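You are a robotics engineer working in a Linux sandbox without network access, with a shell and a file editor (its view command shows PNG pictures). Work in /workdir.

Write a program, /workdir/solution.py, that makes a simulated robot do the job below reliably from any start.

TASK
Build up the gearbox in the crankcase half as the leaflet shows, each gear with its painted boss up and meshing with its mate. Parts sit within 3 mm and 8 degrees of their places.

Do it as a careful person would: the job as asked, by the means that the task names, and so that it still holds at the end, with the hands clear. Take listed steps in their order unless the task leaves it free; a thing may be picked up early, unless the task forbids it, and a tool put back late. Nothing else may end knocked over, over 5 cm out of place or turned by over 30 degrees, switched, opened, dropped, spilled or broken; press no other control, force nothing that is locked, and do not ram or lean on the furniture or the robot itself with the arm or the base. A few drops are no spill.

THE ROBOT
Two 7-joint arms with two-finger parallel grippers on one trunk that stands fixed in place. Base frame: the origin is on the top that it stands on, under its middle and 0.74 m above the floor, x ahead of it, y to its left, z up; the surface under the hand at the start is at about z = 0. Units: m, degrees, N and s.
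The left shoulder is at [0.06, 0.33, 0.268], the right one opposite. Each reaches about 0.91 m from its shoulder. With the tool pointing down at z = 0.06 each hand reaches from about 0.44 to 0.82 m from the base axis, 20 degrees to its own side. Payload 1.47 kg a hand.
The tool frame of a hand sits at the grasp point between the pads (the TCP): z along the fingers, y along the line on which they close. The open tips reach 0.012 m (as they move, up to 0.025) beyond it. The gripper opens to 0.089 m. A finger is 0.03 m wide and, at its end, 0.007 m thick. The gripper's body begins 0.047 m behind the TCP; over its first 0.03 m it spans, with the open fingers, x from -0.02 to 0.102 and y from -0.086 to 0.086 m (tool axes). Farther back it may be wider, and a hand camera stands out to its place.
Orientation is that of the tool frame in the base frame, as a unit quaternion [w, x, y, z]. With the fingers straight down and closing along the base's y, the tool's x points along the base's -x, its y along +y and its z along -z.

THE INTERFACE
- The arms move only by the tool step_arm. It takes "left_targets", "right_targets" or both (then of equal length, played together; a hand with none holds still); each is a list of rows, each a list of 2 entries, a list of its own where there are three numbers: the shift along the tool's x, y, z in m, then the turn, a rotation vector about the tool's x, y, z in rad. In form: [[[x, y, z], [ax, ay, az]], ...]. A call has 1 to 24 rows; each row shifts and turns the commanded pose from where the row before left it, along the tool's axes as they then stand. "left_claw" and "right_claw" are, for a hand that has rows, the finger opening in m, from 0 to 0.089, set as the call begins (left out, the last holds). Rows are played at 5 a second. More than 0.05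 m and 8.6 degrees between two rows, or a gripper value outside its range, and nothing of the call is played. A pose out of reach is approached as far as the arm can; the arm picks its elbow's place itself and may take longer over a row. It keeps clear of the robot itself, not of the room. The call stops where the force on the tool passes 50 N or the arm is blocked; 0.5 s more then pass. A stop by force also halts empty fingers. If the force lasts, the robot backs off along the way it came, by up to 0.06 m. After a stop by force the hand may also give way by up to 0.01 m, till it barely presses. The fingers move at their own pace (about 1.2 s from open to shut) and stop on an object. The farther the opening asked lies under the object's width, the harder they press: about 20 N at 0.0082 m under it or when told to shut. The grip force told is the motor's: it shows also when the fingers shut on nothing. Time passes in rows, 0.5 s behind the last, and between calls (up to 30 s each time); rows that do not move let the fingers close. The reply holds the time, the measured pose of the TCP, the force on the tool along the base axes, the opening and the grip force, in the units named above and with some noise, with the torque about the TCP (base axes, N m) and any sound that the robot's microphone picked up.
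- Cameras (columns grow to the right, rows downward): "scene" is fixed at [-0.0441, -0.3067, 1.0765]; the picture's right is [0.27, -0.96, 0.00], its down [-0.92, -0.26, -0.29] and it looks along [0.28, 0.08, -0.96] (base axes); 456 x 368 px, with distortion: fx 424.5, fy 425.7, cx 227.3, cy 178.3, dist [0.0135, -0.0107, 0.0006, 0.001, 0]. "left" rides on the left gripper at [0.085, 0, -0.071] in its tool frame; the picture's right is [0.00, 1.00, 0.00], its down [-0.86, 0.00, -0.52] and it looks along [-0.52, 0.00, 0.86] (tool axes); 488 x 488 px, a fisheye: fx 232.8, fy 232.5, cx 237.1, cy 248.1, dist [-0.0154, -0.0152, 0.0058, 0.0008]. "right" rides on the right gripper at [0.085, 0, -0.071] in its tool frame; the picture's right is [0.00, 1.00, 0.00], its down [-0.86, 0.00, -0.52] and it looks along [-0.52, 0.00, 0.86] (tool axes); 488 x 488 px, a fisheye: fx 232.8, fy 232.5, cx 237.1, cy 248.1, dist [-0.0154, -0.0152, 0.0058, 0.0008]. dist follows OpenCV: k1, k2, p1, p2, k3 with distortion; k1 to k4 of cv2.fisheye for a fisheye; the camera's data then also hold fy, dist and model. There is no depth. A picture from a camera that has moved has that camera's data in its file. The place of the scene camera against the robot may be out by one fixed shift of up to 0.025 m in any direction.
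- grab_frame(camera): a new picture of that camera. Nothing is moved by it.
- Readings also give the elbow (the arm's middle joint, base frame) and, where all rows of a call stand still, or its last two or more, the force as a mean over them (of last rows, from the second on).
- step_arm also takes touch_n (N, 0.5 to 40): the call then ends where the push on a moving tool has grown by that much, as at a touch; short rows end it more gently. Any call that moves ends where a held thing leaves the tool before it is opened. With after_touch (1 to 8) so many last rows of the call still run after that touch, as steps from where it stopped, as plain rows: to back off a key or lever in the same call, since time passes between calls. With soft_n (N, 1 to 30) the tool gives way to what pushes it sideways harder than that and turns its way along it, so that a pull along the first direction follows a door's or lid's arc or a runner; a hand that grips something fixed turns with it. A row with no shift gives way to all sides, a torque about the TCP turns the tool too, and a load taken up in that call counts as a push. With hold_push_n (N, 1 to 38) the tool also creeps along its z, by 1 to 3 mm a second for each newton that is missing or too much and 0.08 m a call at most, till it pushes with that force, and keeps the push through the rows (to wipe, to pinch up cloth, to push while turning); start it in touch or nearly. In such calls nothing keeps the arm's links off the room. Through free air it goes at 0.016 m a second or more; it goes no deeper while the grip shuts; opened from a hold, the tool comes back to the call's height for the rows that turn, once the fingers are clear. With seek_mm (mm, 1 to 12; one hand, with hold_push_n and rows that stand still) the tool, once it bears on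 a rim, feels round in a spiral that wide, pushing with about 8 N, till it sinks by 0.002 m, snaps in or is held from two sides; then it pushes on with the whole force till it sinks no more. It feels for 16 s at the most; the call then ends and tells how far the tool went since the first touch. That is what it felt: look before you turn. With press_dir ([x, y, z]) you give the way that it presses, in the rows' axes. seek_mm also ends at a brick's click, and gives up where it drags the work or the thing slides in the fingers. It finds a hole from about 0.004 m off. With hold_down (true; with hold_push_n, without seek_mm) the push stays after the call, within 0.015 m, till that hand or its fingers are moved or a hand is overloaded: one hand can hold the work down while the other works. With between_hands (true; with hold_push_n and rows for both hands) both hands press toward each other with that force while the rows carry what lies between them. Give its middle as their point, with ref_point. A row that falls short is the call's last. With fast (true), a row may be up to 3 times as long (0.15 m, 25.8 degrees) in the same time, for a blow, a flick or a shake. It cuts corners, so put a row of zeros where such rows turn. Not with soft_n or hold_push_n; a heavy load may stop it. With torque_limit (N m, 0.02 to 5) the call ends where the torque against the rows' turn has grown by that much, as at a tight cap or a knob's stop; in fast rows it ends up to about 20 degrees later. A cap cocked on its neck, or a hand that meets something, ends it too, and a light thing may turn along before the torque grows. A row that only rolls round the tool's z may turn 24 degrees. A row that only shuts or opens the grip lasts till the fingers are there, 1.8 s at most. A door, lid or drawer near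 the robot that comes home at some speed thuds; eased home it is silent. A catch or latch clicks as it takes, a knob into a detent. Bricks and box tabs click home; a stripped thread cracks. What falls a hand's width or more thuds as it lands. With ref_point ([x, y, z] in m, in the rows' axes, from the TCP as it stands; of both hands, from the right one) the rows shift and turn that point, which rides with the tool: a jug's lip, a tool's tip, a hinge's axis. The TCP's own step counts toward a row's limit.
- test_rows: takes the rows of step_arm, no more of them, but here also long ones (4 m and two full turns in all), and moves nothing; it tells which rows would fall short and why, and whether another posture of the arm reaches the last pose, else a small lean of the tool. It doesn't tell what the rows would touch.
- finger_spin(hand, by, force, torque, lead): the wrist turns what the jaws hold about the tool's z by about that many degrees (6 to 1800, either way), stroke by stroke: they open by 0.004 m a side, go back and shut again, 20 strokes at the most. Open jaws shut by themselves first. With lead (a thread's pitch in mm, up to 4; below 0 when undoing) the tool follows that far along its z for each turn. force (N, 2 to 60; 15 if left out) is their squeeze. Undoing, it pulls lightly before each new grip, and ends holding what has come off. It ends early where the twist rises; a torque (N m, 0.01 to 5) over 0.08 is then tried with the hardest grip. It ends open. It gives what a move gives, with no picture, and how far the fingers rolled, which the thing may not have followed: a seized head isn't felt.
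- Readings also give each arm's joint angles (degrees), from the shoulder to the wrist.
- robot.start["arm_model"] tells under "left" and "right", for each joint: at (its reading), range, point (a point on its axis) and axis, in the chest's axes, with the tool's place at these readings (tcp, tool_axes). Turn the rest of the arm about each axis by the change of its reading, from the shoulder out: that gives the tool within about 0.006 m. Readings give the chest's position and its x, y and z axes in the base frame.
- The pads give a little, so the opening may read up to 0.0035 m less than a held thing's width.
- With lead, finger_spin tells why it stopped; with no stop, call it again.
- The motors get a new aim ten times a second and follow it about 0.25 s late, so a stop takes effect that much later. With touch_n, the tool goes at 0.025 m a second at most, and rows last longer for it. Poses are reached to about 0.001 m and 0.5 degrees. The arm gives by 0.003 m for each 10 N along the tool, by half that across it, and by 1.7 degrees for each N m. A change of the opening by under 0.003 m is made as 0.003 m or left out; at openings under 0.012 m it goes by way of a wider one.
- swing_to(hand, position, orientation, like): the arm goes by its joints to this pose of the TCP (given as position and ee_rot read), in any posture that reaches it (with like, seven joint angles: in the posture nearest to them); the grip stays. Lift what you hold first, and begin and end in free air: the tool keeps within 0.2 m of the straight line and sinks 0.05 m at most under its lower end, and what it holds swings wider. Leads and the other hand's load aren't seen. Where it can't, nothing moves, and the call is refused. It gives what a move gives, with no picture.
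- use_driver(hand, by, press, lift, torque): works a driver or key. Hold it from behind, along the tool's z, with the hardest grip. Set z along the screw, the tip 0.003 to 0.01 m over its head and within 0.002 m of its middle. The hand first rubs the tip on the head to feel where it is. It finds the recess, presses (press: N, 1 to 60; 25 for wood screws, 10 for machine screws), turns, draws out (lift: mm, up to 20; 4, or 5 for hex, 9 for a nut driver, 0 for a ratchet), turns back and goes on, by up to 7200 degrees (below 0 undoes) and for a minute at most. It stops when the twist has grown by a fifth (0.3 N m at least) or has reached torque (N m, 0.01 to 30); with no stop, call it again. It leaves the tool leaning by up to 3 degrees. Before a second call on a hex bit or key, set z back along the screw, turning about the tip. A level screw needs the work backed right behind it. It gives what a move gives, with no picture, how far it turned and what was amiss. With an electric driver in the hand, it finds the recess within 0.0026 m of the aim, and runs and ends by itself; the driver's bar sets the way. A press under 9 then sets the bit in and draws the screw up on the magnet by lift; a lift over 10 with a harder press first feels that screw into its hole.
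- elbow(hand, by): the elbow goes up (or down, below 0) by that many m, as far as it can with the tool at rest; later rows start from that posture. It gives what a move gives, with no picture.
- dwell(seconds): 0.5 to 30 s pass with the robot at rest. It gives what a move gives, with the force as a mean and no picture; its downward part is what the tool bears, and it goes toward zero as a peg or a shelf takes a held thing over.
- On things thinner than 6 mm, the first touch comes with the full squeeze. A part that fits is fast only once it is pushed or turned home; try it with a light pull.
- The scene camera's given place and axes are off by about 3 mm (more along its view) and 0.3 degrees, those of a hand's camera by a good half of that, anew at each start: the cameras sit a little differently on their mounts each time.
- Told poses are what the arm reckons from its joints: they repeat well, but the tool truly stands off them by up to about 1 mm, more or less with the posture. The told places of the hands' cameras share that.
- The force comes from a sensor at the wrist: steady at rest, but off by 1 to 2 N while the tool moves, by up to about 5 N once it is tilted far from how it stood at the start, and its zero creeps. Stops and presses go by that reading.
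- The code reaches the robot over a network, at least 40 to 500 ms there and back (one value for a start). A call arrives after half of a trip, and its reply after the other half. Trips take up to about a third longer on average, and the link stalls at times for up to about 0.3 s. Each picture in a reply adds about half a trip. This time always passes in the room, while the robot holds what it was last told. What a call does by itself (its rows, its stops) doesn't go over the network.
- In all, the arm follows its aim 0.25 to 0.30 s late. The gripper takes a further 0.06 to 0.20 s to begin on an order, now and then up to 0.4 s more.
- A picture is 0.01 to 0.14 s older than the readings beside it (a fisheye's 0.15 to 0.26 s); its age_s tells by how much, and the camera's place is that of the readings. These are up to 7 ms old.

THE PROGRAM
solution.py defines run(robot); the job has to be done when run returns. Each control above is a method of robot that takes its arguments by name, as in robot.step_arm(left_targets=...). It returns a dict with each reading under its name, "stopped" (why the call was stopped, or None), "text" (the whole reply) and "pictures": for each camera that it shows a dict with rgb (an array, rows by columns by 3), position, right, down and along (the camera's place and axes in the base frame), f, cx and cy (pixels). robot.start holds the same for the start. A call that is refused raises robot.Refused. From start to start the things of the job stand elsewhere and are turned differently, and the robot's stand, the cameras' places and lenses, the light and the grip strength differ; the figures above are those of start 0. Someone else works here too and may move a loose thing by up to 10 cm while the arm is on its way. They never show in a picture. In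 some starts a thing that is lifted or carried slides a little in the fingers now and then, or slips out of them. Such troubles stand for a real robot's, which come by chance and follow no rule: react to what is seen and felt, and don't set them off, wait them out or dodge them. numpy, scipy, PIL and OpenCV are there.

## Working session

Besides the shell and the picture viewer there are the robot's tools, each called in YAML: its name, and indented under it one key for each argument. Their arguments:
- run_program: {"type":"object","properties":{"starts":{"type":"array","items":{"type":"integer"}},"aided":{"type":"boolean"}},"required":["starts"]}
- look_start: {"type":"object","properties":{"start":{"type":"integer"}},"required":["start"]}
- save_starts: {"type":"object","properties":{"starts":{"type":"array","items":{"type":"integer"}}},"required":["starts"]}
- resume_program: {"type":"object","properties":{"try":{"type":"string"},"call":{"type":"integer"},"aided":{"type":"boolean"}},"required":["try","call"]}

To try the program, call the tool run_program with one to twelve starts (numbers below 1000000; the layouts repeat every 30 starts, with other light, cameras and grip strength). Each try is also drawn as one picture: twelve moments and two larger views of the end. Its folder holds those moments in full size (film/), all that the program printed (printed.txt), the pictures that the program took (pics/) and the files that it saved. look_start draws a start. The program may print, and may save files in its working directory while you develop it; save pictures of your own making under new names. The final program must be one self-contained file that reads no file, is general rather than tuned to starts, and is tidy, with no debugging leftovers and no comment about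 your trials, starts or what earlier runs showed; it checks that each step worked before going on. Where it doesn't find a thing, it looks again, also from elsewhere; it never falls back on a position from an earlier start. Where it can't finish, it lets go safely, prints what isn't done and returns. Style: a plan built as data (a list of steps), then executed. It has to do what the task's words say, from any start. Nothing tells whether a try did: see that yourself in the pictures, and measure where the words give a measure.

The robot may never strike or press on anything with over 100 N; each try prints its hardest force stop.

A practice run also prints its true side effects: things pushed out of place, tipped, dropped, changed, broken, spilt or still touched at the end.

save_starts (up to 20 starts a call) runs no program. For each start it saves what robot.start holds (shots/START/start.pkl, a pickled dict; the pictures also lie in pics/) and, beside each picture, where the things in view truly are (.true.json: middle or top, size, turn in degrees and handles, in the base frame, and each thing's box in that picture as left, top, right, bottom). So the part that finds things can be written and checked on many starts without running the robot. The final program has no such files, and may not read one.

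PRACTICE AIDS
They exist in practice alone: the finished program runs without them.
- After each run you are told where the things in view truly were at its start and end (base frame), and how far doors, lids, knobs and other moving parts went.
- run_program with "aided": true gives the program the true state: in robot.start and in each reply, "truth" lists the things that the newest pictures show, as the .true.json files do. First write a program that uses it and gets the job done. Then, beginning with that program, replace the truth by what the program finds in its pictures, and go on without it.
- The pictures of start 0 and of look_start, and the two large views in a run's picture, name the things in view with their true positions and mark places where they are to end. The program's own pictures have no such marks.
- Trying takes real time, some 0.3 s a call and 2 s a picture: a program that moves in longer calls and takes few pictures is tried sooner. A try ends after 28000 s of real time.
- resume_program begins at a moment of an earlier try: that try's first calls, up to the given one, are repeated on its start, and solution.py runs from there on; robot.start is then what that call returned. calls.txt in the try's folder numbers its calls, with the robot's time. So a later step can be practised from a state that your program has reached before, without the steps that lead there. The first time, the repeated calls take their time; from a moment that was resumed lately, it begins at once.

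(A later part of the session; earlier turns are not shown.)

run_program:
  starts: [15,16,17,18,19,20,22,23,24,25,26,27]
  aided: true

```text
start 15: the program ran to its end; ended at 79 s after 48 calls; force stops 0; side effects: none; picture: runs/012_start15/film.png
truly, at the start (base frame, m): shaft bearing middle [0.144, 0.215, 0.006], turned 118.0 degrees; shaft bearing middle [0.199, 0.132, 0.018], turned 1.0 degrees; main shaft middle [0.461, 0.235, 0.065], turned -90.0 degrees; lay shaft middle [0.462, 0.285, 0.065], turned -90.0 degrees; white marked lay gear middle [0.448, -0.18, 0.02], turned -90.0 degrees; red marked main gear middle [0.396, 0.237, 0.02], turned 71.0 degrees; red marked lay gear middle [0.463, -0.328, 0.02], turned -121.0 degrees; yellow marked main gear middle [0.405, 0.295, 0.02], turned -64.0 degrees; yellow marked lay gear middle [0.303, -0.136, 0.02], turned -73.0 degrees; blue marked main gear middle [0.383, 0.385, 0.02], turned -90.0 degrees; blue marked lay gear middle [0.335, -0.267, 0.02], turned 5.0 degrees; thrust washer middle [0.298, 0.24, 0.021], turned -90.0 degrees; thrust washer middle [0.298, 0.3, 0.021], turned -90.0 degrees; shift drum middle [0.513, 0.296, 0.046], turned -21.0 degrees; kick start spindle middle [0.311, 0.366, 0.056], turned 3.0 degrees; oil strainer middle [0.243, -0.18, 0.029], turned -90.0 degrees
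truly, at the end (base frame, m): shaft bearing middle [0.144, 0.215, 0.006], turned 118.0 degrees; shaft bearing middle [0.199, 0.132, 0.018], turned 1.0 degrees; main shaft middle [0.461, 0.235, 0.065], turned -90.0 degrees; lay shaft middle [0.462, 0.285, 0.065], turned -90.0 degrees; white marked lay gear middle [0.448, -0.18, 0.02], turned -90.0 degrees; red marked main gear middle [0.396, 0.237, 0.02], turned 71.0 degrees; red marked lay gear middle [0.463, -0.328, 0.02], turned -121.0 degrees; yellow marked main gear middle [0.405, 0.295, 0.02], turned -64.0 degrees; yellow marked lay gear middle [0.303, -0.136, 0.02], turned -73.0 degrees; blue marked main gear middle [0.383, 0.385, 0.02], turned -90.0 degrees; blue marked lay gear middle [0.335, -0.267, 0.02], turned 5.0 degrees; thrust washer middle [0.298, 0.24, 0.021], turned -90.0 degrees; thrust washer middle [0.298, 0.3, 0.021], turned -90.0 degrees; shift drum middle [0.513, 0.296, 0.046], turned -21.0 degrees; kick start spindle middle [0.311, 0.366, 0.056], turned 3.0 degrees; oil strainer middle [0.243, -0.18, 0.029], turned -90.0 degrees

start 16: the program ran to its end; ended at 70 s after 48 calls; force stops 0; side effects: none; picture: runs/012_start16/film.png
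truly, at the start (base frame, m): shaft bearing middle [0.148, 0.208, 0.006], turned -150.0 degrees; shaft bearing middle [0.198, 0.272, 0.018], turned 108.0 degrees; main shaft middle [0.461, 0.135, 0.065], turned -90.0 degrees; lay shaft middle [0.461, 0.185, 0.065], turned -90.0 degrees; white marked lay gear middle [0.458, -0.278, 0.02], turned 96.0 degrees; red marked main gear middle [0.514, 0.3, 0.014], turned -64.0 degrees; red marked lay gear middle [0.501, -0.382, 0.019], turned 161.0 degrees; yellow marked main gear middle [0.385, 0.232, 0.02], turned 166.0 degrees; yellow marked lay gear middle [0.358, -0.28, 0.02], turned -90.0 degrees; blue marked main gear middle [0.35, 0.299, 0.02], turned -96.0 degrees; blue marked lay gear middle [0.347, -0.363, 0.02], turned -81.0 degrees; thrust washer middle [0.298, 0.14, 0.021], turned -90.0 degrees; thrust washer middle [0.298, 0.2, 0.021], turned -90.0 degrees; shift drum middle [0.327, 0.194, 0.058], turned 106.0 degrees; kick start spindle middle [0.579, 0.234, 0.014], turned 95.0 degrees; oil strainer middle [0.243, -0.28, 0.029], turned -90.0 degrees
truly, at the end (base frame, m): shaft bearing middle [0.148, 0.208, 0.006], turned -150.0 degrees; shaft bearing middle [0.198, 0.272, 0.018], turned 108.0 degrees; main shaft middle [0.461, 0.135, 0.065], turned -90.0 degrees; lay shaft middle [0.461, 0.185, 0.065], turned -90.0 degrees; white marked lay gear middle [0.458, -0.278, 0.02], turned 96.0 degrees; red marked main gear middle [0.514, 0.3, 0.014], turned -64.0 degrees; red marked lay gear middle [0.501, -0.382, 0.019], turned 161.0 degrees; yellow marked main gear middle [0.385, 0.232, 0.02], turned 166.0 degrees; yellow marked lay gear middle [0.358, -0.28, 0.02], turned -90.0 degrees; blue marked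 main gear middle [0.35, 0.299, 0.02], turned -96.0 degrees; blue marked lay gear middle [0.347, -0.363, 0.02], turned -81.0 degrees; thrust washer middle [0.298, 0.14, 0.021], turned -90.0 degrees; thrust washer middle [0.298, 0.2, 0.021], turned -90.0 degrees; shift drum middle [0.327, 0.194, 0.058], turned 106.0 degrees; kick start spindle middle [0.579, 0.234, 0.014], turned 95.0 degrees; oil strainer middle [0.243, -0.28, 0.029], turned -90.0 degrees

start 17: the program ran to its end; ended at 75 s after 48 calls; force stops 0; side effects: none; picture: runs/012_start17/film.png
truly, at the start (base frame, m): shaft bearing middle [0.2, -0.046, 0.018], turned -167.0 degrees; shaft bearing middle [0.229, 0.399, 0.018], turned -1.0 degrees; main shaft middle [0.461, 0.235, 0.065], turned -90.0 degrees; lay shaft middle [0.462, 0.285, 0.065], turned -90.0 degrees; white marked lay gear middle [0.448, -0.18, 0.02], turned -90.0 degrees; red marked main gear middle [0.512, 0.308, 0.014], turned -61.0 degrees; red marked lay gear middle [0.438, -0.308, 0.02], turned -122.0 degrees; yellow marked main gear middle [0.368, 0.308, 0.02], turned 98.0 degrees; yellow marked lay gear middle [0.362, -0.148, 0.02], turned -23.0 degrees; blue marked main gear middle [0.517, 0.399, 0.015], turned 129.0 degrees; blue marked lay gear middle [0.332, -0.297, 0.02], turned -107.0 degrees; thrust washer middle [0.298, 0.24, 0.021], turned -90.0 degrees; thrust washer middle [0.298, 0.3, 0.021], turned -90.0 degrees; shift drum middle [0.39, 0.404, 0.058], turned 64.0 degrees; kick start spindle middle [0.329, 0.221, 0.056], turned 52.0 degrees; oil strainer middle [0.243, -0.18, 0.029], turned -90.0 degrees
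truly, at the end (base frame, m): shaft bearing middle [0.2, -0.046, 0.018], turned -167.0 degrees; shaft bearing middle [0.229, 0.399, 0.018], turned -1.0 degrees; main shaft middle [0.461, 0.235, 0.065], turned -90.0 degrees; lay shaft middle [0.462, 0.285, 0.065], turned -90.0 degrees; white marked lay gear middle [0.448, -0.18, 0.02], turned -90.0 degrees; red marked main gear middle [0.512, 0.308, 0.014], turned -61.0 degrees; red marked lay gear middle [0.438, -0.308, 0.02], turned -122.0 degrees; yellow marked main gear middle [0.368, 0.308, 0.02], turned 98.0 degrees; yellow marked lay gear middle [0.362, -0.148, 0.02], turned -23.0 degrees; blue marked main gear middle [0.517, 0.399, 0.015], turned 129.0 degrees; blue marked lay gear middle [0.332, -0.297, 0.02], turned -107.0 degrees; thrust washer middle [0.298, 0.24, 0.021], turned -90.0 degrees; thrust washer middle [0.298, 0.3, 0.021], turned -90.0 degrees; shift drum middle [0.39, 0.404, 0.058], turned 64.0 degrees; kick start spindle middle [0.329, 0.221, 0.056], turned 52.0 degrees; oil strainer middle [0.243, -0.18, 0.029], turned -90.0 degrees

start 18: the program ran to its end; ended at 71 s after 48 calls; force stops 0; side effects: none; picture: runs/012_start18/film.png
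truly, at the start (base frame, m): shaft bearing middle [0.19, -0.09, 0.018], turned -77.0 degrees; shaft bearing middle [0.053, -0.07, 0.006], turned -11.0 degrees; main shaft middle [0.467, 0.281, 0.052], turned -85.0 degrees; lay shaft middle [0.411, 0.235, 0.065], turned -90.0 degrees; white marked lay gear middle [0.404, -0.218, 0.02], turned 171.0 degrees; red marked main gear middle [0.333, 0.185, 0.02], turned -90.0 degrees; red marked lay gear middle [0.455, -0.318, 0.018], turned 24.0 degrees; yellow marked main gear middle [0.354, 0.242, 0.02], turned 106.0 degrees; yellow marked lay gear middle [0.307, -0.256, 0.02], turned 152.0 degrees; blue marked main gear middle [0.327, 0.324, 0.02], turned -27.0 degrees; blue marked lay gear middle [0.294, -0.357, 0.02], turned 169.0 degrees; thrust washer middle [0.248, 0.19, 0.021], turned -90.0 degrees; thrust washer middle [0.248, 0.25, 0.021], turned -90.0 degrees; shift drum middle [0.291, 0.255, 0.058], turned -101.0 degrees; kick start spindle middle [0.411, 0.338, 0.062], turned -90.0 degrees; oil strainer middle [0.193, -0.23, 0.029], turned -90.0 degrees
truly, at the end (base frame, m): shaft bearing middle [0.19, -0.09, 0.018], turned -77.0 degrees; shaft bearing middle [0.053, -0.07, 0.006], turned -11.0 degrees; main shaft middle [0.467, 0.281, 0.052], turned -85.0 degrees; lay shaft middle [0.411, 0.235, 0.065], turned -90.0 degrees; white marked lay gear middle [0.404, -0.218, 0.02], turned 171.0 degrees; red marked main gear middle [0.333, 0.185, 0.02], turned -90.0 degrees; red marked lay gear middle [0.455, -0.318, 0.018], turned 24.0 degrees; yellow marked main gear middle [0.354, 0.242, 0.02], turned 106.0 degrees; yellow marked lay gear middle [0.307, -0.256, 0.02], turned 152.0 degrees; blue marked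 main gear middle [0.327, 0.324, 0.02], turned -27.0 degrees; blue marked lay gear middle [0.294, -0.357, 0.02], turned 169.0 degrees; thrust washer middle [0.248, 0.19, 0.021], turned -90.0 degrees; thrust washer middle [0.248, 0.25, 0.021], turned -90.0 degrees; shift drum middle [0.291, 0.255, 0.058], turned -101.0 degrees; kick start spindle middle [0.411, 0.338, 0.062], turned -90.0 degrees; oil strainer middle [0.193, -0.23, 0.029], turned -90.0 degrees

start 19: the program ran to its end; ended at 81 s after 48 calls; force stops 0; side effects: none; picture: runs/012_start19/film.png
truly, at the start (base frame, m): shaft bearing middle [0.125, 0.232, 0.006], turned 140.0 degrees; shaft bearing middle [0.114, 0.015, 0.006], turned -118.0 degrees; main shaft middle [0.383, 0.251, 0.064], turned 174.0 degrees; lay shaft middle [0.462, 0.285, 0.065], turned -90.0 degrees; white marked lay gear middle [0.448, -0.18, 0.02], turned -90.0 degrees; red marked main gear middle [0.325, 0.4, 0.02], turned -89.0 degrees; red marked lay gear middle [0.433, -0.311, 0.02], turned -169.0 degrees; yellow marked main gear middle [0.504, 0.329, 0.018], turned 85.0 degrees; yellow marked lay gear middle [0.368, -0.142, 0.02], turned -4.0 degrees; blue marked main gear middle [0.383, 0.385, 0.02], turned -90.0 degrees; blue marked lay gear middle [0.34, -0.222, 0.02], turned -38.0 degrees; thrust washer middle [0.298, 0.24, 0.021], turned -90.0 degrees; thrust washer middle [0.298, 0.3, 0.021], turned -90.0 degrees; shift drum middle [0.51, 0.402, 0.046], turned -94.0 degrees; kick start spindle middle [0.316, 0.276, 0.056], turned 130.0 degrees; oil strainer middle [0.243, -0.18, 0.029], turned -90.0 degrees
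truly, at the end (base frame, m): shaft bearing middle [0.125, 0.232, 0.006], turned 140.0 degrees; shaft bearing middle [0.114, 0.015, 0.006], turned -118.0 degrees; main shaft middle [0.383, 0.251, 0.064], turned 174.0 degrees; lay shaft middle [0.462, 0.285, 0.065], turned -90.0 degrees; white marked lay gear middle [0.448, -0.18, 0.02], turned -90.0 degrees; red marked main gear middle [0.325, 0.4, 0.02], turned -89.0 degrees; red marked lay gear middle [0.433, -0.311, 0.02], turned -169.0 degrees; yellow marked main gear middle [0.504, 0.329, 0.018], turned 85.0 degrees; yellow marked lay gear middle [0.368, -0.142, 0.02], turned -4.0 degrees; blue marked main gear middle [0.383, 0.385, 0.02], turned -90.0 degrees; blue marked lay gear middle [0.34, -0.222, 0.02], turned -38.0 degrees; thrust washer middle [0.298, 0.24, 0.021], turned -90.0 degrees; thrust washer middle [0.298, 0.3, 0.021], turned -90.0 degrees; shift drum middle [0.51, 0.402, 0.046], turned -94.0 degrees; kick start spindle middle [0.316, 0.276, 0.056], turned 130.0 degrees; oil strainer middle [0.243, -0.18, 0.029], turned -90.0 degrees

start 20: the program ran to its end; ended at 80 s after 47 calls; force stops 0; side effects: none; picture: runs/012_start20/film.png
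truly, at the start (base frame, m): shaft bearing middle [0.175, 0.23, 0.012], turned -94.0 degrees; shaft bearing middle [0.179, -0.026, 0.013], turned -24.0 degrees; main shaft middle [0.367, 0.149, 0.064], turned -79.0 degrees; lay shaft middle [0.461, 0.185, 0.065], turned -90.0 degrees; white marked lay gear middle [0.448, -0.28, 0.02], turned -90.0 degrees; red marked main gear middle [0.513, 0.293, 0.014], turned 157.0 degrees; red marked lay gear middle [0.485, -0.388, 0.02], turned 152.0 degrees; yellow marked main gear middle [0.518, 0.22, 0.014], turned 41.0 degrees; yellow marked lay gear middle [0.358, -0.28, 0.02], turned -90.0 degrees; blue marked main gear middle [0.398, 0.298, 0.02], turned 15.0 degrees; blue marked lay gear middle [0.388, -0.346, 0.02], turned 176.0 degrees; thrust washer middle [0.298, 0.14, 0.021], turned -90.0 degrees; thrust washer middle [0.298, 0.2, 0.021], turned -90.0 degrees; shift drum middle [0.415, 0.129, 0.058], turned -179.0 degrees; kick start spindle middle [0.303, 0.248, 0.056], turned -85.0 degrees; oil strainer middle [0.243, -0.28, 0.029], turned -90.0 degrees
truly, at the end (base frame, m): shaft bearing middle [0.175, 0.23, 0.012], turned -94.0 degrees; shaft bearing middle [0.179, -0.026, 0.013], turned -24.0 degrees; main shaft middle [0.367, 0.149, 0.064], turned -79.0 degrees; lay shaft middle [0.461, 0.185, 0.065], turned -90.0 degrees; white marked lay gear middle [0.448, -0.28, 0.02], turned -90.0 degrees; red marked main gear middle [0.513, 0.293, 0.014], turned 157.0 degrees; red marked lay gear middle [0.485, -0.388, 0.02], turned 152.0 degrees; yellow marked main gear middle [0.518, 0.22, 0.014], turned 41.0 degrees; yellow marked lay gear middle [0.358, -0.28, 0.02], turned -90.0 degrees; blue marked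 main gear middle [0.398, 0.298, 0.02], turned 15.0 degrees; blue marked lay gear middle [0.388, -0.346, 0.02], turned 176.0 degrees; thrust washer middle [0.298, 0.14, 0.021], turned -90.0 degrees; thrust washer middle [0.298, 0.2, 0.021], turned -90.0 degrees; shift drum middle [0.415, 0.129, 0.058], turned -179.0 degrees; kick start spindle middle [0.303, 0.248, 0.056], turned -85.0 degrees; oil strainer middle [0.243, -0.28, 0.029], turned -90.0 degrees

start 22: the program ran to its end; ended at 84 s after 49 calls; force stops 0; side effects: none; picture: runs/012_start22/film.png
truly, at the start (base frame, m): shaft bearing middle [0.189, 0.282, 0.018], turned 32.0 degrees; shaft bearing middle [0.247, 0.424, 0.018], turned -122.0 degrees; main shaft middle [0.42, 0.378, 0.064], turned -53.0 degrees; lay shaft middle [0.462, 0.335, 0.065], turned -90.0 degrees; white marked lay gear middle [0.455, -0.108, 0.02], turned 151.0 degrees; red marked main gear middle [0.344, 0.352, 0.02], turned 99.0 degrees; red marked lay gear middle [0.438, -0.238, 0.02], turned 54.0 degrees; yellow marked main gear middle [0.315, 0.412, 0.02], turned 111.0 degrees; yellow marked lay gear middle [0.303, -0.089, 0.02], turned 18.0 degrees; blue marked main gear middle [0.383, 0.435, 0.02], turned -90.0 degrees; blue marked lay gear middle [0.354, -0.182, 0.02], turned 170.0 degrees; thrust washer middle [0.298, 0.29, 0.021], turned -90.0 degrees; thrust washer middle [0.298, 0.35, 0.021], turned -90.0 degrees; shift drum middle [0.331, 0.276, 0.058], turned -75.0 degrees; kick start spindle middle [0.515, 0.355, 0.044], turned -123.0 degrees; oil strainer middle [0.243, -0.13, 0.029], turned -90.0 degrees
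truly, at the end (base frame, m): shaft bearing middle [0.189, 0.282, 0.018], turned 32.0 degrees; shaft bearing middle [0.247, 0.424, 0.018], turned -122.0 degrees; main shaft middle [0.42, 0.378, 0.064], turned -53.0 degrees; lay shaft middle [0.462, 0.335, 0.065], turned -90.0 degrees; white marked lay gear middle [0.455, -0.108, 0.02], turned 151.0 degrees; red marked main gear middle [0.344, 0.352, 0.02], turned 99.0 degrees; red marked lay gear middle [0.438, -0.238, 0.02], turned 54.0 degrees; yellow marked main gear middle [0.315, 0.412, 0.02], turned 111.0 degrees; yellow marked lay gear middle [0.303, -0.089, 0.02], turned 18.0 degrees; blue marked main gear middle [0.383, 0.435, 0.02], turned -90.0 degrees; blue marked lay gear middle [0.354, -0.182, 0.02], turned 170.0 degrees; thrust washer middle [0.298, 0.29, 0.021], turned -90.0 degrees; thrust washer middle [0.298, 0.35, 0.021], turned -90.0 degrees; shift drum middle [0.331, 0.276, 0.058], turned -75.0 degrees; kick start spindle middle [0.515, 0.355, 0.044], turned -123.0 degrees; oil strainer middle [0.243, -0.13, 0.029], turned -90.0 degrees

start 23: the program ran to its end; ended at 73 s after 48 calls; force stops 0; side effects: none; picture: runs/012_start23/film.png
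truly, at the start (base frame, m): shaft bearing middle [0.122, 0.043, 0.006], turned -140.0 degrees; shaft bearing middle [0.074, 0.159, 0.006], turned -35.0 degrees; main shaft middle [0.408, 0.367, 0.064], turned 29.0 degrees; lay shaft middle [0.462, 0.285, 0.065], turned -90.0 degrees; white marked lay gear middle [0.436, -0.184, 0.02], turned -2.0 degrees; red marked main gear middle [0.383, 0.235, 0.02], turned -90.0 degrees; red marked lay gear middle [0.448, -0.275, 0.02], turned -90.0 degrees; yellow marked main gear middle [0.36, 0.31, 0.02], turned 117.0 degrees; yellow marked lay gear middle [0.345, -0.203, 0.02], turned 114.0 degrees; blue marked main gear middle [0.33, 0.402, 0.02], turned -163.0 degrees; blue marked lay gear middle [0.358, -0.275, 0.02], turned -90.0 degrees; thrust washer middle [0.298, 0.24, 0.021], turned -90.0 degrees; thrust washer middle [0.298, 0.3, 0.021], turned -90.0 degrees; shift drum middle [0.511, 0.292, 0.046], turned -35.0 degrees; kick start spindle middle [0.583, 0.364, 0.014], turned 92.0 degrees; oil strainer middle [0.243, -0.18, 0.029], turned -90.0 degrees
truly, at the end (base frame, m): shaft bearing middle [0.122, 0.043, 0.006], turned -140.0 degrees; shaft bearing middle [0.074, 0.159, 0.006], turned -35.0 degrees; main shaft middle [0.408, 0.367, 0.064], turned 29.0 degrees; lay shaft middle [0.462, 0.285, 0.065], turned -90.0 degrees; white marked lay gear middle [0.436, -0.184, 0.02], turned -2.0 degrees; red marked main gear middle [0.383, 0.235, 0.02], turned -90.0 degrees; red marked lay gear middle [0.448, -0.275, 0.02], turned -90.0 degrees; yellow marked main gear middle [0.36, 0.31, 0.02], turned 117.0 degrees; yellow marked lay gear middle [0.345, -0.203, 0.02], turned 114.0 degrees; blue marked main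 gear middle [0.33, 0.402, 0.02], turned -163.0 degrees; blue marked lay gear middle [0.358, -0.275, 0.02], turned -90.0 degrees; thrust washer middle [0.298, 0.24, 0.021], turned -90.0 degrees; thrust washer middle [0.298, 0.3, 0.021], turned -90.0 degrees; shift drum middle [0.511, 0.292, 0.046], turned -35.0 degrees; kick start spindle middle [0.583, 0.364, 0.014], turned 92.0 degrees; oil strainer middle [0.243, -0.18, 0.029], turned -90.0 degrees

start 24: the program ran to its end; ended at 69 s after 48 calls; force stops 0; side effects: none; picture: runs/012_start24/film.png
truly, at the start (base frame, m): shaft bearing middle [0.236, 0.456, 0.018], turned -73.0 degrees; shaft bearing middle [0.22, 0.353, 0.018], turned 165.0 degrees; main shaft middle [0.461, 0.335, 0.065], turned -90.0 degrees; lay shaft middle [0.462, 0.385, 0.065], turned -90.0 degrees; white marked lay gear middle [0.448, -0.08, 0.02], turned -90.0 degrees; red marked main gear middle [0.383, 0.335, 0.02], turned -90.0 degrees; red marked lay gear middle [0.425, -0.202, 0.02], turned 138.0 degrees; yellow marked main gear middle [0.383, 0.41, 0.02], turned -90.0 degrees; yellow marked lay gear middle [0.358, -0.08, 0.02], turned -90.0 degrees; blue marked main gear middle [0.331, 0.485, 0.02], turned -114.0 degrees; blue marked lay gear middle [0.333, -0.152, 0.02], turned 131.0 degrees; thrust washer middle [0.298, 0.34, 0.021], turned -90.0 degrees; thrust washer middle [0.298, 0.4, 0.021], turned -90.0 degrees; shift drum middle [0.505, 0.389, 0.046], turned 106.0 degrees; kick start spindle middle [0.321, 0.396, 0.056], turned -83.0 degrees; oil strainer middle [0.243, -0.08, 0.029], turned -90.0 degrees
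truly, at the end (base frame, m): shaft bearing middle [0.236, 0.456, 0.018], turned -73.0 degrees; shaft bearing middle [0.22, 0.353, 0.018], turned 165.0 degrees; main shaft middle [0.461, 0.335, 0.065], turned -90.0 degrees; lay shaft middle [0.462, 0.385, 0.065], turned -90.0 degrees; white marked lay gear middle [0.448, -0.08, 0.02], turned -90.0 degrees; red marked main gear middle [0.383, 0.335, 0.02], turned -90.0 degrees; red marked lay gear middle [0.425, -0.202, 0.02], turned 138.0 degrees; yellow marked main gear middle [0.383, 0.41, 0.02], turned -90.0 degrees; yellow marked lay gear middle [0.358, -0.08, 0.02], turned -90.0 degrees; blue marked main gear middle [0.331, 0.485, 0.02], turned -114.0 degrees; blue marked lay gear middle [0.333, -0.152, 0.02], turned 131.0 degrees; thrust washer middle [0.298, 0.34, 0.021], turned -90.0 degrees; thrust washer middle [0.298, 0.4, 0.021], turned -90.0 degrees; shift drum middle [0.505, 0.389, 0.046], turned 106.0 degrees; kick start spindle middle [0.321, 0.396, 0.056], turned -83.0 degrees; oil strainer middle [0.243, -0.08, 0.029], turned -90.0 degrees

start 25: the program ran to its end; ended at 80 s after 47 calls; force stops 0; side effects: none; picture: runs/012_start25/film.png
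truly, at the start (base frame, m): shaft bearing middle [0.232, 0.025, 0.018], turned -132.0 degrees; shaft bearing middle [0.131, 0.058, 0.006], turned 52.0 degrees; main shaft middle [0.37, 0.205, 0.064], turned 86.0 degrees; lay shaft middle [0.461, 0.235, 0.065], turned -90.0 degrees; white marked lay gear middle [0.448, -0.23, 0.02], turned -90.0 degrees; red marked main gear middle [0.515, 0.335, 0.008], turned -158.0 degrees; red marked lay gear middle [0.435, -0.361, 0.02], turned 162.0 degrees; yellow marked main gear middle [0.364, 0.269, 0.02], turned 42.0 degrees; yellow marked lay gear middle [0.358, -0.23, 0.02], turned -90.0 degrees; blue marked main gear middle [0.383, 0.335, 0.02], turned -90.0 degrees; blue marked lay gear middle [0.515, -0.334, 0.014], turned 7.0 degrees; thrust washer middle [0.298, 0.19, 0.021], turned -90.0 degrees; thrust washer middle [0.298, 0.25, 0.021], turned -90.0 degrees; shift drum middle [0.302, 0.293, 0.058], turned 21.0 degrees; kick start spindle middle [0.513, 0.267, 0.044], turned -55.0 degrees; oil strainer middle [0.243, -0.23, 0.029], turned -90.0 degrees
truly, at the end (base frame, m): shaft bearing middle [0.232, 0.025, 0.018], turned -132.0 degrees; shaft bearing middle [0.131, 0.058, 0.006], turned 52.0 degrees; main shaft middle [0.37, 0.205, 0.064], turned 86.0 degrees; lay shaft middle [0.461, 0.235, 0.065], turned -90.0 degrees; white marked lay gear middle [0.448, -0.23, 0.02], turned -90.0 degrees; red marked main gear middle [0.515, 0.335, 0.008], turned -158.0 degrees; red marked lay gear middle [0.435, -0.361, 0.02], turned 162.0 degrees; yellow marked main gear middle [0.364, 0.269, 0.02], turned 42.0 degrees; yellow marked lay gear middle [0.358, -0.23, 0.02], turned -90.0 degrees; blue marked main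 gear middle [0.383, 0.335, 0.02], turned -90.0 degrees; blue marked lay gear middle [0.515, -0.334, 0.014], turned 7.0 degrees; thrust washer middle [0.298, 0.19, 0.021], turned -90.0 degrees; thrust washer middle [0.298, 0.25, 0.021], turned -90.0 degrees; shift drum middle [0.302, 0.293, 0.058], turned 21.0 degrees; kick start spindle middle [0.513, 0.267, 0.044], turned -55.0 degrees; oil strainer middle [0.243, -0.23, 0.029], turned -90.0 degrees

start 26: the program ran to its end; ended at 88 s after 47 calls; force stops 0; side effects: none; picture: runs/012_start26/film.png
truly, at the start (base frame, m): shaft bearing middle [0.09, 0.139, 0.006], turned 2.0 degrees; shaft bearing middle [0.122, -0.068, 0.006], turned -24.0 degrees; main shaft middle [0.431, 0.132, 0.064], turned -8.0 degrees; lay shaft middle [0.461, 0.085, 0.065], turned -90.0 degrees; white marked lay gear middle [0.447, -0.352, 0.02], turned 93.0 degrees; red marked main gear middle [0.395, 0.036, 0.02], turned -62.0 degrees; red marked lay gear middle [0.506, -0.512, 0.017], turned 169.0 degrees; yellow marked main gear middle [0.383, 0.11, 0.02], turned -90.0 degrees; yellow marked lay gear middle [0.362, -0.344, 0.02], turned 47.0 degrees; blue marked main gear middle [0.335, 0.177, 0.02], turned -175.0 degrees; blue marked lay gear middle [0.358, -0.475, 0.02], turned -90.0 degrees; thrust washer middle [0.298, 0.04, 0.021], turned -90.0 degrees; thrust washer middle [0.298, 0.1, 0.021], turned -90.0 degrees; shift drum middle [0.512, 0.189, 0.046], turned 26.0 degrees; kick start spindle middle [0.461, 0.188, 0.062], turned -90.0 degrees; oil strainer middle [0.243, -0.38, 0.029], turned -90.0 degrees
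truly, at the end (base frame, m): shaft bearing middle [0.09, 0.139, 0.006], turned 2.0 degrees; shaft bearing middle [0.122, -0.068, 0.006], turned -24.0 degrees; main shaft middle [0.431, 0.132, 0.064], turned -8.0 degrees; lay shaft middle [0.461, 0.085, 0.065], turned -90.0 degrees; white marked lay gear middle [0.447, -0.352, 0.02], turned 93.0 degrees; red marked main gear middle [0.395, 0.036, 0.02], turned -62.0 degrees; red marked lay gear middle [0.506, -0.512, 0.017], turned 169.0 degrees; yellow marked main gear middle [0.383, 0.11, 0.02], turned -90.0 degrees; yellow marked lay gear middle [0.362, -0.344, 0.02], turned 47.0 degrees; blue marked main gear middle [0.335, 0.177, 0.02], turned -175.0 degrees; blue marked lay gear middle [0.358, -0.475, 0.02], turned -90.0 degrees; thrust washer middle [0.298, 0.04, 0.021], turned -90.0 degrees; thrust washer middle [0.298, 0.1, 0.021], turned -90.0 degrees; shift drum middle [0.512, 0.189, 0.046], turned 26.0 degrees; kick start spindle middle [0.461, 0.188, 0.062], turned -90.0 degrees; oil strainer middle [0.243, -0.38, 0.029], turned -90.0 degrees

start 27: the program ran to its end; ended at 65 s after 47 calls; force stops 0; side effects: none; picture: runs/012_start27/film.png
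truly, at the start (base frame, m): shaft bearing middle [0.202, -0.098, 0.018], turned -77.0 degrees; shaft bearing middle [0.217, 0.121, 0.018], turned 156.0 degrees; main shaft middle [0.316, 0.281, 0.064], turned -146.0 degrees; lay shaft middle [0.461, 0.185, 0.065], turned -90.0 degrees; white marked lay gear middle [0.464, -0.265, 0.02], turned -50.0 degrees; red marked main gear middle [0.409, 0.156, 0.02], turned 80.0 degrees; red marked lay gear middle [0.456, -0.408, 0.02], turned 41.0 degrees; yellow marked main gear middle [0.383, 0.21, 0.02], turned -90.0 degrees; yellow marked lay gear middle [0.351, -0.26, 0.02], turned -90.0 degrees; blue marked main gear middle [0.383, 0.285, 0.02], turned -90.0 degrees; blue marked lay gear middle [0.373, -0.427, 0.02], turned 176.0 degrees; thrust washer middle [0.298, 0.14, 0.021], turned -90.0 degrees; thrust washer middle [0.298, 0.2, 0.021], turned -90.0 degrees; shift drum middle [0.514, 0.199, 0.046], turned -29.0 degrees; kick start spindle middle [0.518, 0.263, 0.044], turned 161.0 degrees; oil strainer middle [0.243, -0.28, 0.029], turned -90.0 degrees
truly, at the end (base frame, m): shaft bearing middle [0.202, -0.098, 0.018], turned -77.0 degrees; shaft bearing middle [0.217, 0.121, 0.018], turned 156.0 degrees; main shaft middle [0.316, 0.281, 0.064], turned -146.0 degrees; lay shaft middle [0.461, 0.185, 0.065], turned -90.0 degrees; white marked lay gear middle [0.464, -0.265, 0.02], turned -50.0 degrees; red marked main gear middle [0.409, 0.156, 0.02], turned 80.0 degrees; red marked lay gear middle [0.456, -0.408, 0.02], turned 41.0 degrees; yellow marked main gear middle [0.383, 0.21, 0.02], turned -90.0 degrees; yellow marked lay gear middle [0.351, -0.26, 0.02], turned -90.0 degrees; blue marked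 main gear middle [0.383, 0.285, 0.02], turned -90.0 degrees; blue marked lay gear middle [0.373, -0.427, 0.02], turned 176.0 degrees; thrust washer middle [0.298, 0.14, 0.021], turned -90.0 degrees; thrust washer middle [0.298, 0.2, 0.021], turned -90.0 degrees; shift drum middle [0.514, 0.199, 0.046], turned -29.0 degrees; kick start spindle middle [0.518, 0.263, 0.044], turned 161.0 degrees; oil strainer middle [0.243, -0.28, 0.029], turned -90.0 degrees
```

run_program:
  starts: [28,29]
  aided: true

```text
start 28: the program ran to its end; ended at 67 s after 48 calls; force stops 0; side effects: none; picture: runs/013_start28/film.png
truly, at the start (base frame, m): shaft bearing middle [0.161, 0.049, 0.018], turned 163.0 degrees; main shaft middle [0.296, 0.258, 0.064], turned -114.0 degrees; lay shaft middle [0.411, 0.235, 0.065], turned -90.0 degrees; white marked lay gear middle [0.392, -0.248, 0.02], turned 139.0 degrees; red marked main gear middle [0.353, 0.235, 0.02], turned -6.0 degrees; red marked lay gear middle [0.433, -0.34, 0.02], turned 173.0 degrees; yellow marked main gear middle [0.266, 0.335, 0.02], turned 107.0 degrees; yellow marked lay gear middle [0.291, -0.24, 0.02], turned -50.0 degrees; blue marked main gear middle [0.343, 0.333, 0.02], turned 145.0 degrees; blue marked lay gear middle [0.333, -0.338, 0.02], turned 97.0 degrees; thrust washer middle [0.248, 0.19, 0.021], turned -90.0 degrees; thrust washer middle [0.248, 0.25, 0.021], turned -90.0 degrees; shift drum middle [0.46, 0.348, 0.046], turned -166.0 degrees; kick start spindle middle [0.444, 0.284, 0.056], turned -45.0 degrees; oil strainer middle [0.193, -0.23, 0.029], turned -90.0 degrees; hollow dowel middle [0.146, -0.212, 0.022], turned 11.0 degrees
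truly, at the end (base frame, m): shaft bearing middle [0.027, 0.182, 0.006], turned 98.0 degrees; shaft bearing middle [0.161, 0.049, 0.018], turned 163.0 degrees; main shaft middle [0.296, 0.258, 0.064], turned -114.0 degrees; lay shaft middle [0.411, 0.235, 0.065], turned -90.0 degrees; white marked lay gear middle [0.392, -0.248, 0.02], turned 139.0 degrees; red marked main gear middle [0.353, 0.235, 0.02], turned -6.0 degrees; red marked lay gear middle [0.433, -0.34, 0.02], turned 173.0 degrees; yellow marked main gear middle [0.266, 0.335, 0.02], turned 107.0 degrees; yellow marked lay gear middle [0.291, -0.24, 0.02], turned -50.0 degrees; blue marked main gear middle [0.343, 0.333, 0.02], turned 145.0 degrees; blue marked lay gear middle [0.333, -0.338, 0.02], turned 97.0 degrees; thrust washer middle [0.248, 0.19, 0.021], turned -90.0 degrees; thrust washer middle [0.248, 0.25, 0.021], turned -90.0 degrees; shift drum middle [0.46, 0.348, 0.046], turned -166.0 degrees; kick start spindle middle [0.444, 0.284, 0.056], turned -45.0 degrees; oil strainer middle [0.193, -0.23, 0.029], turned -90.0 degrees

start 29: the program ran to its end; ended at 67 s after 48 calls; force stops 0; side effects: none; picture: runs/013_start29/film.png
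truly, at the start (base frame, m): shaft bearing middle [0.135, 0.032, 0.006], turned -55.0 degrees; shaft bearing middle [0.21, 0.162, 0.018], turned 55.0 degrees; main shaft middle [0.385, 0.119, 0.064], turned -173.0 degrees; lay shaft middle [0.462, 0.185, 0.065], turned -90.0 degrees; white marked lay gear middle [0.448, -0.28, 0.02], turned -90.0 degrees; red marked main gear middle [0.515, 0.226, 0.014], turned -10.0 degrees; red marked lay gear middle [0.488, -0.415, 0.02], turned -53.0 degrees; yellow marked main gear middle [0.404, 0.206, 0.02], turned -20.0 degrees; yellow marked lay gear middle [0.358, -0.28, 0.02], turned -90.0 degrees; blue marked main gear middle [0.33, 0.304, 0.02], turned 143.0 degrees; blue marked lay gear middle [0.402, -0.369, 0.02], turned -149.0 degrees; thrust washer middle [0.298, 0.14, 0.021], turned -90.0 degrees; thrust washer middle [0.298, 0.2, 0.021], turned -90.0 degrees; shift drum middle [0.312, 0.16, 0.058], turned 1.0 degrees; kick start spindle middle [0.387, 0.303, 0.026], turned 93.0 degrees; oil strainer middle [0.243, -0.28, 0.029], turned -90.0 degrees
truly, at the end (base frame, m): shaft bearing middle [0.135, 0.032, 0.006], turned -55.0 degrees; shaft bearing middle [0.21, 0.162, 0.018], turned 55.0 degrees; main shaft middle [0.385, 0.119, 0.064], turned -173.0 degrees; lay shaft middle [0.462, 0.185, 0.065], turned -90.0 degrees; white marked lay gear middle [0.448, -0.28, 0.02], turned -90.0 degrees; red marked main gear middle [0.515, 0.226, 0.014], turned -10.0 degrees; red marked lay gear middle [0.488, -0.415, 0.02], turned -53.0 degrees; yellow marked main gear middle [0.404, 0.206, 0.02], turned -20.0 degrees; yellow marked lay gear middle [0.358, -0.28, 0.02], turned -90.0 degrees; blue marked main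 gear middle [0.33, 0.304, 0.02], turned 143.0 degrees; blue marked lay gear middle [0.402, -0.369, 0.02], turned -149.0 degrees; thrust washer middle [0.298, 0.14, 0.021], turned -90.0 degrees; thrust washer middle [0.298, 0.2, 0.021], turned -90.0 degrees; shift drum middle [0.312, 0.16, 0.058], turned 1.0 degrees; kick start spindle middle [0.387, 0.303, 0.026], turned 93.0 degrees; oil strainer middle [0.243, -0.28, 0.029], turned -90.0 degrees
```

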